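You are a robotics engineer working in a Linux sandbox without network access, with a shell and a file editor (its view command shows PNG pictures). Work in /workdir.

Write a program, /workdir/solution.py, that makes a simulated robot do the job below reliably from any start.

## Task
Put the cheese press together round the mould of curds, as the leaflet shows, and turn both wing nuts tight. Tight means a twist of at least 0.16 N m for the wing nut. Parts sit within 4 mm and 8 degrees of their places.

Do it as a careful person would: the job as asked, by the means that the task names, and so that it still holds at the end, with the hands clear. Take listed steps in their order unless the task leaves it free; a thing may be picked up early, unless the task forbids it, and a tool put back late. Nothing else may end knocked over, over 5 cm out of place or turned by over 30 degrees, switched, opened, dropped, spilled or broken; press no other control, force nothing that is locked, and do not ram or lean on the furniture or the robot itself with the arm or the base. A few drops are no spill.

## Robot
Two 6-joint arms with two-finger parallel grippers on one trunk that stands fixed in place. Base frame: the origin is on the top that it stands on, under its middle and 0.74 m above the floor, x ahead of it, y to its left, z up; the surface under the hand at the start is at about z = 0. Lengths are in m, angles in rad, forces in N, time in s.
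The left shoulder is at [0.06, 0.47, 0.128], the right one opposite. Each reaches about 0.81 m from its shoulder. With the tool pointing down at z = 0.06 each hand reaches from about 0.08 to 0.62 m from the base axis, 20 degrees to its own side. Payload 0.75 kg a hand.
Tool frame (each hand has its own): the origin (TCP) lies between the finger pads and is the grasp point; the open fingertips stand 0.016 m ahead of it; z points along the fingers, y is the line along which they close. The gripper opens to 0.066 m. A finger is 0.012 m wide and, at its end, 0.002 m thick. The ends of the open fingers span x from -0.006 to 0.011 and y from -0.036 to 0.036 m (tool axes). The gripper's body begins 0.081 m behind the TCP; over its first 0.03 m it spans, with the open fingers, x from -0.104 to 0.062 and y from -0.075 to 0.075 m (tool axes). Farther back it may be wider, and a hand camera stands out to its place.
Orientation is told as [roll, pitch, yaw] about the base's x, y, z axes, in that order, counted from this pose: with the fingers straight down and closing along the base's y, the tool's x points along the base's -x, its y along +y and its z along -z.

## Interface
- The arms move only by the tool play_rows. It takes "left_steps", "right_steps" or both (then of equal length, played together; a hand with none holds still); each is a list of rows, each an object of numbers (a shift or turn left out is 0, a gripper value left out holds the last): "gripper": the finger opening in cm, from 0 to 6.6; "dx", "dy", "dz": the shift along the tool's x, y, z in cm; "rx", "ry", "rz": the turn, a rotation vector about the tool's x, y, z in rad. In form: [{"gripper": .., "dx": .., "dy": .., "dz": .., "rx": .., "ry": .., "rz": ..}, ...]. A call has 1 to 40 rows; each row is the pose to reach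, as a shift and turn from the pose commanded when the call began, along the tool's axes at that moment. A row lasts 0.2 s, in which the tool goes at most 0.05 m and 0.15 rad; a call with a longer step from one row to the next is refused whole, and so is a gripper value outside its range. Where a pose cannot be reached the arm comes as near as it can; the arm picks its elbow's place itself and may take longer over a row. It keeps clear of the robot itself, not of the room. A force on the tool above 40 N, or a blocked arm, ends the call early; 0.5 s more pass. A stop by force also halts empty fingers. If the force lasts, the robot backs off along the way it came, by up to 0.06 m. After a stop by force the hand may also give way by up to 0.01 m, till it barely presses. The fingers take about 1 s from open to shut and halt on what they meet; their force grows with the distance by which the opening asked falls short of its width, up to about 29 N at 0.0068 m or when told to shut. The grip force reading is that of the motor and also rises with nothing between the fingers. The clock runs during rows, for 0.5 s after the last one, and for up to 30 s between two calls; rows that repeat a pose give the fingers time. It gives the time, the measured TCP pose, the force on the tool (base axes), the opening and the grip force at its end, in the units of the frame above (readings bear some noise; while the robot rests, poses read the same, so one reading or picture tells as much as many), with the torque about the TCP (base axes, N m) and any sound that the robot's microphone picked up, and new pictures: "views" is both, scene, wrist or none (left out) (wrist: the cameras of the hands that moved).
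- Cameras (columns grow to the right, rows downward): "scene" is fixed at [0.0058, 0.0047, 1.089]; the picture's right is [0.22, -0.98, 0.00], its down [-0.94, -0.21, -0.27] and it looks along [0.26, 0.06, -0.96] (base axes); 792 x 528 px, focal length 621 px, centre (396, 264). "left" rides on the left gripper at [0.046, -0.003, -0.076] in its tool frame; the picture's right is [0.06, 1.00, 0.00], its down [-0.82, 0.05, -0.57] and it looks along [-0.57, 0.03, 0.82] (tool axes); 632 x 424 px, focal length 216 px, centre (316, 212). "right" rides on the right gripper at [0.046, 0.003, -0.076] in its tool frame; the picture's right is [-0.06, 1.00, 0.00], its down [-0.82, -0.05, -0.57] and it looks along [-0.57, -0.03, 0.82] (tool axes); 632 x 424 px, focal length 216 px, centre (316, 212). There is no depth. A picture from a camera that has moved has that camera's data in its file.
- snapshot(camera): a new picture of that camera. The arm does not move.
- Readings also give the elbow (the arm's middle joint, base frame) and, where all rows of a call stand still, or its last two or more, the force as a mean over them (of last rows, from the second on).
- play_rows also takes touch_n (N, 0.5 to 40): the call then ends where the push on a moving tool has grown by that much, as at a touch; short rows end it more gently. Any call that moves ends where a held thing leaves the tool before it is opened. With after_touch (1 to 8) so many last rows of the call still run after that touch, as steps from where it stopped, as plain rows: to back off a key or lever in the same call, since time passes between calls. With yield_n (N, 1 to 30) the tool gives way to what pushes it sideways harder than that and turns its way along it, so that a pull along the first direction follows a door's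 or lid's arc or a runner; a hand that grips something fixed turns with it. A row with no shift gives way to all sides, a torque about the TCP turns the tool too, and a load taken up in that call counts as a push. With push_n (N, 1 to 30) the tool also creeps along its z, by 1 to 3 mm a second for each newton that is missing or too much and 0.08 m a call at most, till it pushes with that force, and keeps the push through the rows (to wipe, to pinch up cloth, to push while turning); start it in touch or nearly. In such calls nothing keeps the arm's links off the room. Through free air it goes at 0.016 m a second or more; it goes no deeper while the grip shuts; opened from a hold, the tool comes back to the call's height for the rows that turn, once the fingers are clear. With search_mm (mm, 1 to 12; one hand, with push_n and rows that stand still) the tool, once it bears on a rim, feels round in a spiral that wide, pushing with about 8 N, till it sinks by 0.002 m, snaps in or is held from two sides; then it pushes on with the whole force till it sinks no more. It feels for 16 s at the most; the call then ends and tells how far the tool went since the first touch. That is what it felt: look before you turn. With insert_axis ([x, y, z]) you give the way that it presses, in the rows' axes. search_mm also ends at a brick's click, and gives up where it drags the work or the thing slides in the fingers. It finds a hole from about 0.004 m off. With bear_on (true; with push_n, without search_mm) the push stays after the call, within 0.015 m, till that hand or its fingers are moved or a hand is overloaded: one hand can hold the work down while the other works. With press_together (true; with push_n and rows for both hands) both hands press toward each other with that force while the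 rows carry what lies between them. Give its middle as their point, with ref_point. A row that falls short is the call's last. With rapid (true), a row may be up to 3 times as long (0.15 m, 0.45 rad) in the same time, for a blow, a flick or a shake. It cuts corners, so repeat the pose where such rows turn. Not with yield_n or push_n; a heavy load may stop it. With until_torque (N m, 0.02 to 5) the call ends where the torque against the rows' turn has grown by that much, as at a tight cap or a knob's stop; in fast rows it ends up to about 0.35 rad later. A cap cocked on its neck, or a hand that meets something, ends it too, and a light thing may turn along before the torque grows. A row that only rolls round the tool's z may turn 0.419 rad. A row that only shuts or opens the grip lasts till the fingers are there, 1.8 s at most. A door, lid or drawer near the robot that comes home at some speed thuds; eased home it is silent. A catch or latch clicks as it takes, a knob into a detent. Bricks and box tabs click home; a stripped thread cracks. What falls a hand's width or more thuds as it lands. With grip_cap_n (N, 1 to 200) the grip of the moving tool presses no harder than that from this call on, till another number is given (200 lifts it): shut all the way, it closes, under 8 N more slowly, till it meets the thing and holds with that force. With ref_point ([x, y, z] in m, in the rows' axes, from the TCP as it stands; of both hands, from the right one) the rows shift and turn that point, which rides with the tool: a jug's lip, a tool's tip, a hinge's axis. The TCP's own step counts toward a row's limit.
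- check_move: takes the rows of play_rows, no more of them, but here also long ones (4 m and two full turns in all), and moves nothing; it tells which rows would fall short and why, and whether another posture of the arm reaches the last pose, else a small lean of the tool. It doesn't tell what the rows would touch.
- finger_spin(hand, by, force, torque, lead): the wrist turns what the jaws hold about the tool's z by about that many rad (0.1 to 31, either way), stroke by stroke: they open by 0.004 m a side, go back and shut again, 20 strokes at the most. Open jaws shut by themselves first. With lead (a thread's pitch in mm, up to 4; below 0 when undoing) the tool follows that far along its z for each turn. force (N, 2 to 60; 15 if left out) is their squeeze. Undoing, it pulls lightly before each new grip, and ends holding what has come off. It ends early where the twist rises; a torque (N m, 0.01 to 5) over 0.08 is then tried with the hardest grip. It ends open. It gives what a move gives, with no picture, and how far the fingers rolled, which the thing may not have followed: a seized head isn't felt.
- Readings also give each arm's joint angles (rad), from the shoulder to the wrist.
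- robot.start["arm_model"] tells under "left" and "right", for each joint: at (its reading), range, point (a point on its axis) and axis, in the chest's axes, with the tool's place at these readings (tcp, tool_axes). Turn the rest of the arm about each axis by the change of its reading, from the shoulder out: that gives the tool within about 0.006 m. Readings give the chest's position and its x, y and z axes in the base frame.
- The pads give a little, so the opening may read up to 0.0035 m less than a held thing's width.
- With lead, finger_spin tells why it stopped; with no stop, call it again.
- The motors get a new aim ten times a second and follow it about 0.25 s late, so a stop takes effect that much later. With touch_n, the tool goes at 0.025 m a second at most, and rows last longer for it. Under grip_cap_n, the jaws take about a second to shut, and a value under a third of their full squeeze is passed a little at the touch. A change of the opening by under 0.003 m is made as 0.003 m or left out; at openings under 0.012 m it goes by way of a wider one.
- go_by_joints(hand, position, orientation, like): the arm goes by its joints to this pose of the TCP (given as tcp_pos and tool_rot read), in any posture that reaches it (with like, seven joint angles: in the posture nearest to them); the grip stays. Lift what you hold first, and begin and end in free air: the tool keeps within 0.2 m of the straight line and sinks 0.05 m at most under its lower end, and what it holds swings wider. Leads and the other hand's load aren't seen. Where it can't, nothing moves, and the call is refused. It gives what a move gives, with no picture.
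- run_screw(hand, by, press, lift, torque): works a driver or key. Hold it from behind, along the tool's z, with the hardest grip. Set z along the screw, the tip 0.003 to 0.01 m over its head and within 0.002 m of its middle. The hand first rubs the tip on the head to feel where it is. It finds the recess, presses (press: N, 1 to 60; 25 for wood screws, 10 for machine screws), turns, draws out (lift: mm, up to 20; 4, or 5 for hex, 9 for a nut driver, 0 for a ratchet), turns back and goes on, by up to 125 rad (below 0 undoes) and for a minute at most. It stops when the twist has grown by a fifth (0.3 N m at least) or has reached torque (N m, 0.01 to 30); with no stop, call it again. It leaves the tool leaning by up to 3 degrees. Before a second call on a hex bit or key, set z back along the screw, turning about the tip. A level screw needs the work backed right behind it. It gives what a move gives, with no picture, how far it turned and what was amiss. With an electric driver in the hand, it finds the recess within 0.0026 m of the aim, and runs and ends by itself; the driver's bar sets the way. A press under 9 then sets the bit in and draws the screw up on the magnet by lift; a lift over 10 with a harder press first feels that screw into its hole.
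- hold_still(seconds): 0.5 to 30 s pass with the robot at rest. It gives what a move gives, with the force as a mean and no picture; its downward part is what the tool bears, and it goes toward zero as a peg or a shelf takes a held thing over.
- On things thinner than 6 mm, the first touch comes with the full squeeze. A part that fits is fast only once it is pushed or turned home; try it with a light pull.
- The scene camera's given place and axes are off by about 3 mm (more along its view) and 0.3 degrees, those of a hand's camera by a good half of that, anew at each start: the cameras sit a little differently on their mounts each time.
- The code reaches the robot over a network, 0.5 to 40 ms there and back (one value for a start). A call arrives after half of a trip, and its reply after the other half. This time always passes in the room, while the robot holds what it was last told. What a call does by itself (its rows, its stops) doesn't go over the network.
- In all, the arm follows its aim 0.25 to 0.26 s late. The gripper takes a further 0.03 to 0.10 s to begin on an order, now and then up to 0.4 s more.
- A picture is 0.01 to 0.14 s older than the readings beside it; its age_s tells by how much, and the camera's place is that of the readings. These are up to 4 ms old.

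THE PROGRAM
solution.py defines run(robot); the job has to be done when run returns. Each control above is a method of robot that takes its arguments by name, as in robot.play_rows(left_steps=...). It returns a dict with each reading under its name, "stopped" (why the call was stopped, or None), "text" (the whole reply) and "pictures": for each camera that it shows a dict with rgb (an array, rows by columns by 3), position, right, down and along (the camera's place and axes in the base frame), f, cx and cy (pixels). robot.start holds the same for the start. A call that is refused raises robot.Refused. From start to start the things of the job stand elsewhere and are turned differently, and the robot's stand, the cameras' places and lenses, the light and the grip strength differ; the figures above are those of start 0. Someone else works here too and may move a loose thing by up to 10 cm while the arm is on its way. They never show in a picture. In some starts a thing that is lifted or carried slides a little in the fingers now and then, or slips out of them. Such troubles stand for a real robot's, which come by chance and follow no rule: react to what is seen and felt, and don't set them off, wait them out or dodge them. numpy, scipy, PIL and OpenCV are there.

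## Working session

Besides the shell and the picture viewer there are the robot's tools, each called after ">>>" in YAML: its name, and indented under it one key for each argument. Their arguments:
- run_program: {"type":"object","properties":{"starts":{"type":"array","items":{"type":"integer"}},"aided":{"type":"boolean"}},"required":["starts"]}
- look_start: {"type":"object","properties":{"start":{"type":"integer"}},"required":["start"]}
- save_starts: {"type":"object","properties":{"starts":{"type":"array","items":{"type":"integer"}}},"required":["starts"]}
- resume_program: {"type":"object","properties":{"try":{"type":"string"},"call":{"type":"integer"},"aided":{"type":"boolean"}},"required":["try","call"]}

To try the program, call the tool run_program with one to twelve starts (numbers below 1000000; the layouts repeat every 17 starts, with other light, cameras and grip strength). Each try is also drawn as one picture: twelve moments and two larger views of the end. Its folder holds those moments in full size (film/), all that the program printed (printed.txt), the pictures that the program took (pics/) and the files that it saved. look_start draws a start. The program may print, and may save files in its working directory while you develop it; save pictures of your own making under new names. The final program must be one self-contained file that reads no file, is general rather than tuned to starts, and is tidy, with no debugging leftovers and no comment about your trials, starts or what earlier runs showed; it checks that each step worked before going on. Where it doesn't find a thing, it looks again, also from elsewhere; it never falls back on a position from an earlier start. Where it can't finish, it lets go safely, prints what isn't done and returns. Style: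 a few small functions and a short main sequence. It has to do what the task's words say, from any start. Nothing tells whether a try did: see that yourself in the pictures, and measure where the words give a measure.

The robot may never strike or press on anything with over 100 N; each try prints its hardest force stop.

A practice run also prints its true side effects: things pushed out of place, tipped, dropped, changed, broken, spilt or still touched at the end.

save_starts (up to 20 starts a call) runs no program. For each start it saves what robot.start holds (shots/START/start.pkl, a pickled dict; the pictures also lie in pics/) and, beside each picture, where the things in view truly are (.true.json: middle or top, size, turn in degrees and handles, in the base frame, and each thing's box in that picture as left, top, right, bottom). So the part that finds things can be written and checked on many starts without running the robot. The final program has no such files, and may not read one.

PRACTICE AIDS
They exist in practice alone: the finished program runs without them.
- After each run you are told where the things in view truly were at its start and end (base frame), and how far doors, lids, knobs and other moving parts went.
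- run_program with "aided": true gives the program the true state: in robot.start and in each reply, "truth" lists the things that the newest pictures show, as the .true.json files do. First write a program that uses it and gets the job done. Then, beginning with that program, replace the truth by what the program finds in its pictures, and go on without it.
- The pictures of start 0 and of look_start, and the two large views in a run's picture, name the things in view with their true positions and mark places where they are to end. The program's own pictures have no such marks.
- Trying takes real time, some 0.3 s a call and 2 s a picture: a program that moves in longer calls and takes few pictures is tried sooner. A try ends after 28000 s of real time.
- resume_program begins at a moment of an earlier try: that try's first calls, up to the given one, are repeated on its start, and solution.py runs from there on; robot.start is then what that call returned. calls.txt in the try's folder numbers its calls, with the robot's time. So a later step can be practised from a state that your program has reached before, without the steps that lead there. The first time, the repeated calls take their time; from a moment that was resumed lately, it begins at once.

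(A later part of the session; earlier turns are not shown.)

```bash
cd /workdir && cat src/c_sight.py src/d_arm.py
```

```text
# ---------------------------------------------------------------- pictures

def sample(image, pixels):
    pixels = pixels.astype(np.float32)
    return cv2.remap(image, pixels[..., 0], pixels[..., 1], cv2.INTER_LINEAR, borderMode=cv2.BORDER_REPLICATE)


def camera_pose(picture):
    axes = np.array([picture["right"], picture["down"], picture["along"]], float).T
    return pose(picture["position"], turn(cv2.Rodrigues(axes)[0]))


class View:
    """A picture, the pose of its camera, and the things that are known to stand in front of it."""

    def __init__(self, picture, T=None, front=(), table=None):
        self.T = camera_pose(picture) if T is None else T
        self.front = list(front)
        self.f, self.centre = picture["f"], np.array([picture["cx"], picture["cy"]]) - 0.5
        self.image = np.asarray(picture["rgb"], np.float32)
        self.size = np.array(self.image.shape[1::-1])
        smooth = cv2.GaussianBlur(self.image, (0, 0), 0.7)
        red, green, blue = cv2.split(np.log(smooth + 8))
        a, b, self.light = red - green, blue - green, smooth.max(2)
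        if table is None:
            greenish = (a < -0.12) & (abs(b + 0.2) < 0.25) & (abs(self.light - 150) < 85)
            table = np.median(a[greenish]), np.median(b[greenish])
        self.table, self.a, self.b = table, a - table[0], b - table[1]
        self.maps = {}

    def likeness(self, colour):
        """For each pixel, from 0 to 1, how well it matches a colour."""
        if colour not in self.maps:
            if colour is None:
                like = 0 * self.light
            elif colour == "black":
                like = np.clip((70 - self.light) / 25, 0, 1)
            else:
                a, b, wide_a, wide_b = COLOURS[colour]
                like = np.exp(-0.5 * (((self.a - a) / wide_a) ** 2 + ((self.b - b) / wide_b) ** 2) ** 2)
                like *= np.clip((self.light - 18) / 20, 0, 1)
            self.maps[colour] = like.astype(np.float32)
        return self.maps[colour]

    def project(self, points):
        local = apply(inv(self.T), points)
        depth = local[..., 2]
        return self.centre + self.f * local[..., :2] / np.maximum(depth, 1e-4)[..., None], depth

    def rays(self, pixels):
        """Directions through pixels, scaled to a depth of one."""
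        flat = (np.asarray(pixels) - self.centre) / self.f
        return np.concatenate([flat, np.ones_like(flat[..., :1])], -1) @ self.T[:3, :3].T

    def shows(self, pixels, border=4):
        return ((pixels > border) & (pixels < self.size - 1 - border)).all(-1)

    def cast(self, pixels, things):
        """The depth and colour of the first solid that each pixel's ray meets."""
        rays = self.rays(pixels)
        depth, colour = np.full(len(rays), np.inf), np.full(len(rays), "table", object)
        for shape, T in things:
            eye, local = apply(inv(T), self.T[:3, 3]), rays @ T[:3, :3]
            for solid in shape:
                if solid.hole:
                    continue
                slope = local @ solid.planes[:, :3].T + 1e-12
                t = -(solid.planes[:, :3] @ eye + solid.planes[:, 3]) / slope
                enter, leave = np.where(slope < 0, t, 0).max(1), np.where(slope > 0, t, 9).min(1)
                hit = (enter < leave) & (enter < depth)
                depth[hit], colour[hit] = enter[hit], solid.colour
        return depth, colour


class Outline:
    """The visible outline of a shape in a view: points on the shape, pixels, normals, colours."""

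    def __init__(self, view, shape, T, others=(), spacing=3.0):
        pieces = [self.trace(view, solid, T, spacing) for solid in shape]
        pieces = [piece for piece in pieces if piece] or [(np.zeros((0, 3)), np.zeros((0, 2)), [], [])]
        points, normals, colours, holes = (np.concatenate(column) for column in zip(*pieces))
        pixels, depth = view.project(apply(T, points))
        seen = view.shows(pixels)
        behind, beyond = view.cast(pixels + normals, [(shape, T)])
        seen &= (behind > depth - 2.5 * MM) & ((beyond != colours) | (behind > depth + 4 * MM) | (holes > 0))
        for offset in (-2, 3):
            seen &= view.cast(pixels + offset * normals, [*view.front, *others])[0] > depth - 3 * MM
        self.points, self.pixels = points[seen], pixels[seen]
        self.colours = colours[seen]
        self.normals = normals[seen] * np.where(holes[seen] > 0, -1, 1)[:, None]

    @staticmethod
    def trace(view, solid, T, spacing):
        pixels, depth = view.project(apply(T, solid.corners))
        if depth.min() < 0.012:
            return None
        order = cv2.convexHull(pixels.astype(np.float32), returnPoints=False).ravel()
        order = np.r_[order, order[0]]
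        sides = np.diff(pixels[order], axis=0)
        lengths = norm(sides, axis=1) + 1e-9
        n = int(np.clip(lengths.sum() / spacing, 6, 160))
        at = np.interp((np.arange(n) + 0.5) / n * lengths.sum(), np.r_[0, lengths.cumsum()], np.arange(len(order)))
        k, share = at.astype(int), at % 1
        a, b = order[k], order[k + 1]
        share = (share * depth[a] / (share * depth[a] + (1 - share) * depth[b]))[:, None]
        normals = sides[k][:, ::-1] * [1, -1] / lengths[k, None]
        points = solid.corners[a] * (1 - share) + solid.corners[b] * share
        return points, normals, np.full(n, solid.colour, object), np.full(n, solid.hole)

    def along(self, view, pixels):
        """How well pixels (one row for each outline point) match that point's colour."""
        like = np.zeros(pixels.shape[:2], np.float32)
        for colour in set(self.colours):
            rows = self.colours == colour
            like[rows] = sample(view.likeness(colour), pixels[rows])
        return like

    def edges(self, view, reach):
        """How far along each normal the picture's edge lies, and how much to trust it."""
        steps = np.arange(-reach - 2.5, reach + 2.6, 0.5)
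        line = self.pixels[:, None] + steps[:, None] * self.normals[:, None]
        side = self.normals[:, None, ::-1] * [1, -1]
        profile = sum(sample(view.image, line + k * side) for k in (-1, 0, 1)) / 3
        slope = norm(gaussian_filter1d(profile, 1.2, axis=1, order=1), axis=2)
        like = self.along(view, line)
        inside, outside = np.roll(like, 4, 1), np.roll(like, -4, 1)
        trust = np.clip(slope / 6, 0, 1) * np.clip(0.2 + 0.2 * inside + inside - outside, 0.02, 1)
        peak = (slope >= np.roll(slope, 1, 1)) & (slope > np.roll(slope, -1, 1)) & (abs(steps) <= reach)
        best = (peak * trust * slope ** 0.5 * np.exp(-0.5 * (steps / reach) ** 2)).argmax(1).clip(1, len(steps) - 2)
        rows = np.arange(len(best))
        before, at, after = (slope[rows, best + k] for k in (-1, 0, 1))
        fine = np.clip(0.5 * (before - after) / np.minimum(before - 2 * at + after, -1e-6), -1, 1)
        return steps[best] + fine / 2, (peak * trust)[rows, best]


class Fit:
    """A shape's pose refined till its outline lies on the picture's edges.

    spread is how far the first guess may be off (three shifts, three turns).  support tells which
    share of the outline was found; information is what the picture alone says about the pose.
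    """

    def __init__(self, view, shape, T, spread, others=(), reaches=(6, 4, 2.5, 2)):
        guess, prior = T, np.diag(1 / np.asarray(spread, float) ** 2)
        self.T, self.support, self.count, self.information = T, 0.0, 0, np.zeros((6, 6))
        for reach in reaches:
            outline = Outline(view, shape, T, others)
            if len(outline.points) < 6:
                return
            offsets, trust = outline.edges(view, reach)
            for _ in range(4):
                miss, slopes = self.linearise(view, outline, T)
                miss = offsets - miss
                weight = trust / (1 + (miss / max(0.5, reach / 4)) ** 2) / 0.4 ** 2
                self.information = slopes.T @ (slopes * weight[:, None])
                step = np.linalg.solve(self.information + prior, slopes.T @ (weight * miss) + prior @ change(T, guess))
                T = moved(T, step[:3], step[3:])
        self.T, self.count = T, len(miss)
        self.support = float(np.mean((abs(miss) < 1) * np.clip(trust / 0.35, 0, 1)))

    @staticmethod
    def linearise(view, outline, T):
        points = apply(T, outline.points)
        pixels, depth = view.project(points)
        flat = (pixels - view.centre) / view.f
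        pull = np.c_[outline.normals, -(outline.normals * flat).sum(1)] * (view.f / depth)[:, None] @ view.T[:3, :3].T
        return ((pixels - outline.pixels) * outline.normals).sum(1), np.c_[pull, np.cross(points - T[:3, 3], pull)]


def best_shift(view, shape, T, reach, others=()):
    """The shift in the picture, up to reach pixels, that lays the outline best on its colours."""
    outline = Outline(view, shape, T, others, spacing=5)
    if len(outline.points) < 6:
        return np.zeros(2)
    steps = np.linspace(-reach, reach, 2 * min(int(reach), 22) + 1)
    shifts = np.array(list(itertools.product(steps, steps)))
    band = 1.5 + steps[1] - steps[0]
    inside, outside = (outline.along(view, (outline.pixels + k * outline.normals)[:, None] + shifts)
                       for k in (-band, band))
    return shifts[((inside - outside).mean(0) - 0.03 * (norm(shifts, axis=1) / reach) ** 2).argmax()]


# ---------------------------------------------------------------- the arms

UPPER_ARM, FOREARM, HAND = np.array([0.0596, 0.3]), 0.3, 0.1997
JOINT_RANGE = np.array([[-3.02, -1.75, 0.42, -3.0, -1.75, -3.0], [3.02, 1.19, 3.03, 3.0, 2.14, 3.0]])
# How far each joint trails its aim while it turns up and while it turns down (rad).
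TRAIL = np.array([[-7, 2, -3, -2.5, -2, -6], [7, 25, 19, 2.5, 8, 6]]) * 1e-3
OPEN = 0.066


def read_turn(angles):
    roll, pitch, yaw = angles
    return turn(Z * yaw) @ turn(Y * pitch) @ turn(X * roll) @ DOWN


def turn_angles(R):
    R = R @ DOWN
    return [float(a) for a in (np.arctan2(R[2, 1], R[2, 2]), -np.arcsin(R[2, 0]), np.arctan2(R[1, 0], R[0, 0]))]


class Arm:
    """One arm: its kinematics as calibrated, its camera, and moves that allow for joint friction."""

    def __init__(self, robot, side):
        self.robot, self.side = robot, side
        self.sign = 1 if side == "left" else -1
        start = robot.start
        self.shoulder = np.array(start["arm_model"][side]["point"][1]) + Z * start["chest position"][2]
        self.offset, self.sag = np.zeros(6), np.array([0.003, 0.008, 0.008])
        self.table = View(start["pictures"][side]).table
        self.trail, self.load = TRAIL.copy(), 0.0
        self.take(start)
        self.aim = self.q.copy()
        self.mount = inv(self.forward(self.q)) @ camera_pose(start["pictures"][side])

    # kinematics

    def forward(self, q):
        R = turn(Z * q[0])
        elbow = self.shoulder + R @ turn(Y * q[1]) @ [UPPER_ARM[0], 0, UPPER_ARM[1]]
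        R = R @ turn(Y * (q[1] + q[2]))
        wrist = elbow + FOREARM * R[:, 2]
        R = R @ turn(Z * q[3]) @ turn(Y * q[4]) @ turn(Z * q[5])
        return pose(wrist + HAND * R[:, 2], R)

    def inverse(self, T):
        """The elbow-up joint angles for a pose; beyond its reach the elbow comes out straight."""
        wrist = T[:3, 3] - HAND * T[:3, 2] - self.shoulder
        upper, kink = norm(UPPER_ARM), np.arctan2(*UPPER_ARM)
        bend = np.arccos(np.clip((wrist @ wrist - upper ** 2 - FOREARM ** 2) / (2 * upper * FOREARM), -1, 1))
        rise = np.arctan2(norm(wrist[:2]), wrist[2]) - np.arctan2(FOREARM * np.sin(bend), upper + FOREARM * np.cos(bend))
        R = turn(-Y * (rise + bend)) @ turn(-Z * bearing(wrist)) @ T[:3, :3]
        return np.array([bearing(wrist), rise - kink, bend + kink, np.arctan2(R[1, 2], R[0, 2]),
                         np.arccos(np.clip(R[2, 2], -1, 1)), np.arctan2(R[2, 1], -R[2, 0])])

    def error(self, q):
        """How far the true joint angles lie from the readings: fixed offsets and sag under weight."""
        upper = UPPER_ARM @ [np.cos(q[1]), np.sin(q[1])]
        fore, hand = FOREARM * np.sin(q[1] + q[2]), HAND * np.sin(q[1] + q[2] + q[4])
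        torque = 9.81 * np.cumsum([(0.34 + self.load) * hand, (1.32 + self.load) * fore, (2.1 + self.load) * upper])
        return self.offset + np.insert(self.sag * torque[::-1], [0, 2, 3], 0)

    def solve(self, T):
        """The readings at which the hand truly has pose T."""
        true = self.inverse(T)
        return true - self.error(true - self.error(true))

    def reaches(self, T):
        q = self.solve(T)
        return bool((q > JOINT_RANGE[0]).all() and (q < JOINT_RANGE[1]).all() and q[4] > 0.2)

    @property
    def hand(self):
        return self.forward(self.q + self.error(self.q))

    # readings and pictures

    def take(self, reply):
        side = self.side
        self.q = self.inverse(pose(reply[side + "_tcp_pos"], read_turn(reply[side + "_tool_rot"])))
        self.gap = reply[side + "_finger_gap"]
        self.force, self.torque = np.array(reply[side + "_ft_force"]), np.array(reply[side + "_torque"])

    def fingers(self, hand, gap):
        return [(shape, hand @ pose(Y * side * gap / 2)) for side, shape in FINGERS.items()]

    def look(self):
        picture = self.robot.snapshot(camera=self.side)["pictures"][self.side]
        hand = self.hand
        return View(picture, hand @ self.mount, self.fingers(hand, self.gap), self.table)

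    # calibration

    def find_mount(self, pictures):
        """Corrects the camera's place on the hand by where the open fingertips show."""
        tips = [finger(side, 15, OPEN / MM) for side in (1, -1)]
        spread = [3 * MM] * 3 + [0.2 * DEG] * 3
        fits = [Fit(View(p, self.mount, table=self.table), tips, np.eye(4), spread, reaches=(12, 8, 4, 2.5, 2))
                for p in pictures]
        shift = np.median([change(np.eye(4), fit.T) for fit in fits], axis=0)
        self.mount = inv(moved(np.eye(4), shift[:3], shift[3:])) @ self.mount

    # moves

    def reset(self, T):
        """Goes to T through free air by the joints, which makes the robot's aim known."""
        aim = self.solve(T)
        goal = self.forward(aim)
        self.take(self.robot.go_by_joints(hand=self.side, position=goal[:3, 3].tolist(),
                                          orientation=turn_angles(goal[:3, :3])))
        self.aim, self.trail = aim, TRAIL.copy()

    def play(self, aims, gap=None, **options):
        """Plays rows through the given joint aims; returns why the robot stopped early, if it did."""
        for first in range(0, len(aims), 40):
            back, rows = inv(self.forward(self.aim)), []
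            for aim in aims[first:first + 40]:
                step = back @ self.forward(aim)
                values = np.r_[step[:3, 3] * 100, turn_vector(step[:3, :3])].tolist()
                rows.append(dict(zip(("dx", "dy", "dz", "rx", "ry", "rz"), values)))
                if gap is not None:
                    rows[-1]["gripper"] = float(gap * 100)
            reply = self.robot.play_rows(**{self.side + "_steps": rows}, **options)
            self.take(reply)
            self.aim = aim
            if reply["stopped"]:
                self.aim = self.q - self.trail.mean(0)
                return reply["stopped"]
        return None

    def follow(self, poses, gap=None, learn=True, **options):
        """Moves the hand through true poses, aiming each joint ahead by as much as it trails."""
        start = last = self.q
        aims, trail = [], self.q - self.aim
        for T in poses:
            q = self.solve(T)
            way = np.where(abs(q - last) < 4e-4, 0, np.sign(q - last))
            trail = np.select([way > 0, way < 0], self.trail, trail)
            aims.append(q - trail)
            last = q
        stopped = self.play(aims, gap, **options)
        if learn and not stopped:
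            edge = np.where(way > 0, *self.trail)
            slid = (way != 0) & (abs(self.q - start) > 1.2e-3)
            stuck = (way != 0) & ~slid & (abs(last - self.q) > 8e-4)
            self.trail += np.select([slid, stuck], [1.0, 0.7], 0) * (self.q - self.aim - edge)
        return stopped

    def settle(self, T, within=0.5 * MM, tries=6):
        """Corrects the hand's pose till it lies that near to T."""
        for _ in range(tries):
            miss = change(self.hand, T)
            if norm(miss[:3]) < within and norm(miss[3:]) < within * 14:
                return
            self.follow([T])

    def go(self, T, within=None, gap=None, step=0.03):
        stopped = self.follow(between(self.hand, T, step), gap)
        if within and not stopped:
            self.settle(T, within)
        return stopped
```

```bash
cd /workdir && cat dbg.py an17.py lay.py sheet.py; ls runs runs/005_start3 shots/0 v | head -120
```

```text
from lib import *
from sheet import *
import pickle, glob
np.set_printoptions(precision=2,suppress=True,linewidth=200)
def overlay(view,items,z=3,box=None,pad=12,others=()):
    rgb=view.image.astype(np.uint8)
    P=[Outline(view,s,T,others).pixels for s,T in items]
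    if box is None:
        A=np.vstack(P+[np.zeros((0,2))]); 
        if len(A)==0: A=np.array([[200,50],[430,250]])
        lo=np.maximum(A.min(0)-pad,0).astype(int);hi=np.minimum(A.max(0)+pad,view.size).astype(int);box=(*lo,*hi)
    if z>20: z=z/max(box[2]-box[0],box[3]-box[1])
    im=np.array(crop(rgb,box,z))
    for p,col in zip(P,[(255,0,255),(255,255,0),(0,255,255),(255,128,0)]*9):
        for u in p:
            x,y=np.round((u+.5-box[:2])*z-.5).astype(int); cv2.circle(im,(int(x),int(y)),1,col,-1)
    return im
class Fake:
    def __init__(s,start): s.start=start
def shot(s): return pickle.load(open(f'shots/{s}/start.pkl','rb'))
def hull_dist(view,solid,T,px):
    P,d=view.project(apply(T,solid.corners))
    if d.min()<.012: return np.full(len(px),99.)
    H=P[cv2.convexHull(P.astype(np.float32),returnPoints=False).ravel()]; S=np.roll(H,-1,0)-H; N=S[:,::-1]*[1,-1]/(norm(S,axis=1)[:,None]+1e-12)
    N=N[norm(S,axis=1)>1e-3];H=H[norm(S,axis=1)>1e-3]
    return (px@N.T-(H*N).sum(1)).max(1)
def fit_shape(make,g,free,cases,rounds=5,reaches=(6,4,2.5,2),sig=3.,verbose=True):
    """cases: (view,T0,spread,others)"""
    g=dict(g); Ts=[c[1] for c in cases]
    for it in range(rounds):
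        shape=make(g); alt=[make({**g,k:g[k]+.05}) for k in free]; Hs=np.eye(len(free))/sig**2; bs=0; sup=[]
        for i,(v,T0,sp,oth) in enumerate(cases):
            f=Fit(v,shape,T0,sp,oth,reaches); T=Ts[i]=f.T; sup.append(f.support)
            o=Outline(v,shape,T,oth)
            if len(o.points)<6: continue
            off,tr=o.edges(v,3 if it<rounds-2 else 2); px=o.pixels+off[:,None]*o.normals
            idx=np.abs([hull_dist(v,s,T,o.pixels) for s in shape]).argmin(0)
            def res(sh,T):
                r=np.zeros(len(px))
                for j in set(idx): r[idx==j]=hull_dist(v,sh[j],T,px[idx==j])
                return r
            r=res(shape,T); w=np.sqrt(tr/(1+(r/(1 if it<rounds-2 else .5))**2))/.4
            Jx=np.array([(res(shape,moved(T,e[:3],e[3:]))-r)/1e-5 for e in np.eye(6)*1e-5]).T*w[:,None]
            Jg=np.array([(res(a,T)-r)/.05 for a in alt]).T*w[:,None]
            Jx=np.vstack([Jx,np.diag(1/np.array(sp))]);Jg=np.vstack([Jg,np.zeros((6,len(free)))]);r=np.r_[r*w,change(T0,T)/sp]
            Q=Jg-Jx@np.linalg.lstsq(Jx,Jg,rcond=None)[0]; Hs=Hs+Q.T@Q; bs=bs+Q.T@r
        for k,x in zip(free,-np.linalg.solve(Hs,bs)): g[k]+=x
    if verbose: print({k:round(float(g[k]),2) for k in free},'sd',np.sqrt(np.diag(inv(Hs))),'support',np.percentile(sup,[0,50]))
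    return g,Ts
from dbg import *
g,free,out=pickle.load(open('fit16.pkl','rb'))
keys=sorted({(o['run'],o['h']) for o in out}); arms={k:Arm(Fake(shot(int(k[0][-1]))),k[1]) for k in keys}
G=len(free)+2
def solve(sh_sig,sag_sig,verbose=True):
    n=21; sig=np.r_[[1]*len(free),2,.3,[.01]*3,np.tile([.003,.003,.01],3),np.tile([.04]*6+[sag_sig]*3+[.0007]*3+[.003]*3+[sh_sig]*3+[sh_sig*2]*3,6)]+1e-9
    def one(o,x):
        i=keys.index((o['run'],o['h'])); y=x[G+12+n*i:][:n]; a=arms[keys[i]]; a.offset=y[:6]; a.sag=x[G:G+3]+y[6:9]; a.q=o['q']; b=x[G+3+3*(i//2):][:3]
        Hh=a.hand; S=pose(a.shoulder); Hh=S@moved(np.eye(4),y[15:18],y[18:21]*[1,1,0])@inv(S)@Hh
        Tp=inv(Hh@moved(o['mount'],y[9:12],y[12:15]))@moved(o['B'],[*b[:2],0],Z*b[2])
        return np.r_[change(np.eye(4),inv(o['T'])@Tp),x[:G],1]
    x=np.zeros(len(sig))
    for it in range(7):
        Hs=np.diag(1/sig**2);bs=x/sig**2;C=[]
        for o in out:
            i=keys.index((o['run'],o['h'])); I=[*range(G+3),*range(G+3+3*(i//2),G+6+3*(i//2)),*range(G+12+n*i,G+12+n*i+n)]
            d=one(o,x); J=np.zeros((len(d),len(x)))
            for j in I: e=x.copy(); e[j]+=1e-6; J[:,j]=(one(o,e)-d)/1e-6
            r=o['R']@d; c=(r[:6]**2).sum(); C.append(c); w=1/(1+c/30) if it>1 else 1; J=o['R']@J; Hs+=w*J.T@J; bs+=w*J.T@r
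        x-=np.linalg.solve(Hs,bs)
    print('chi2',np.percentile(C,[25,50,75,95]),{k:round(float(g[k]+v),2) for k,v in zip(free,x)},'df,bias',x[G-2:G],'sag',x[G:G+3]*1e3,'base',x[G+3:G+12]*1e3)
    if verbose:
      for i,k in enumerate(keys): y=x[G+12+n*i:][:n]; print(k[0][-1],k[1][0],np.degrees(y[:6]),*(y[6:].reshape(-1,3)*1e3))
    return x,[one(o,x)[:6] for o in out]
solve(0,0); x,E=solve(0,.003); solve(.003,0.0)
import json, numpy as np
def things(s):
    T={}
    for c in ['scene','left','right']:
        for t in json.load(open(f'shots/{s}/pics/000_{c}.true.json'))['things']:
            T[(t['name'],tuple(t['centre']))]=t
    return list(T.values())
if __name__=='__main__':
  for s in range(17):
    T=things(s)
    b=[t for t in T if 'base' in t['name']][0]
    c=np.array(b['centre'][:2]); a=np.radians(b['yaw']); u=np.array([np.cos(a),np.sin(a)])
    L=np.array([.06,.47]);R=np.array([.06,-.47])
    f=lambda p:'L%.3f R%.3f'%(np.linalg.norm(p-L),np.linalg.norm(p-R))
    worst=max((min(np.linalg.norm(np.array(t['centre'][:2])-S) for S in (L,R)),t['name']) for t in T if t['name'] not in('leaflet','cheese press base','dairy towel','garden cabbage'))
    near=min((min(np.linalg.norm(np.array(t['centre'][:2])-S) for S in (L,R)),t['name']) for t in T)
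    print(s,c,b['yaw'],'centre',f(c),'| rod',f(c+.09*u),'| rod',f(c-.09*u), 'far part %.3f %s'%worst, 'near %.3f %s'%near)
  for z in (0,.03,.06,.1,.15,.18,.2,.22,.25): print(z,[round(np.sqrt(.605**2-(z+.2*np.cos(t)-.128)**2)+.2*np.sin(t),3) for t in np.radians([0,10,20,30,45,60,90])])
from PIL import Image, ImageDraw
import numpy as np
def sheet(ims,path,cols=4,labels=None):
    ims=[Image.fromarray(i) if isinstance(i,np.ndarray) else i for i in ims]
    w=max(i.size[0] for i in ims);h=max(i.size[1] for i in ims)
    S=Image.new('RGB',(w*min(cols,len(ims)),h*((len(ims)+cols-1)//cols)))
    for k,i in enumerate(ims):
        S.paste(i,((k%cols)*w,(k//cols)*h))
        if labels: ImageDraw.Draw(S).text(((k%cols)*w+3,(k//cols)*h+3),str(labels[k]),fill=(255,255,0))
    S.save(path)
def crop(rgb,box,z):
    im=Image.fromarray(rgb).crop(box); return im.resize((int(im.size[0]*z),int(im.size[1]*z)),Image.BICUBIC)
runs:
002_start0
003_start0
004_start0
005_start3
005_start4
005_start5

runs/005_start3:
calls.txt
film
film.png
log.pkl
pics
printed.txt
solution.py

shots/0:
pics
start.pkl

v:
a.png
b.png
m0.png
m1.png
m2.png
```

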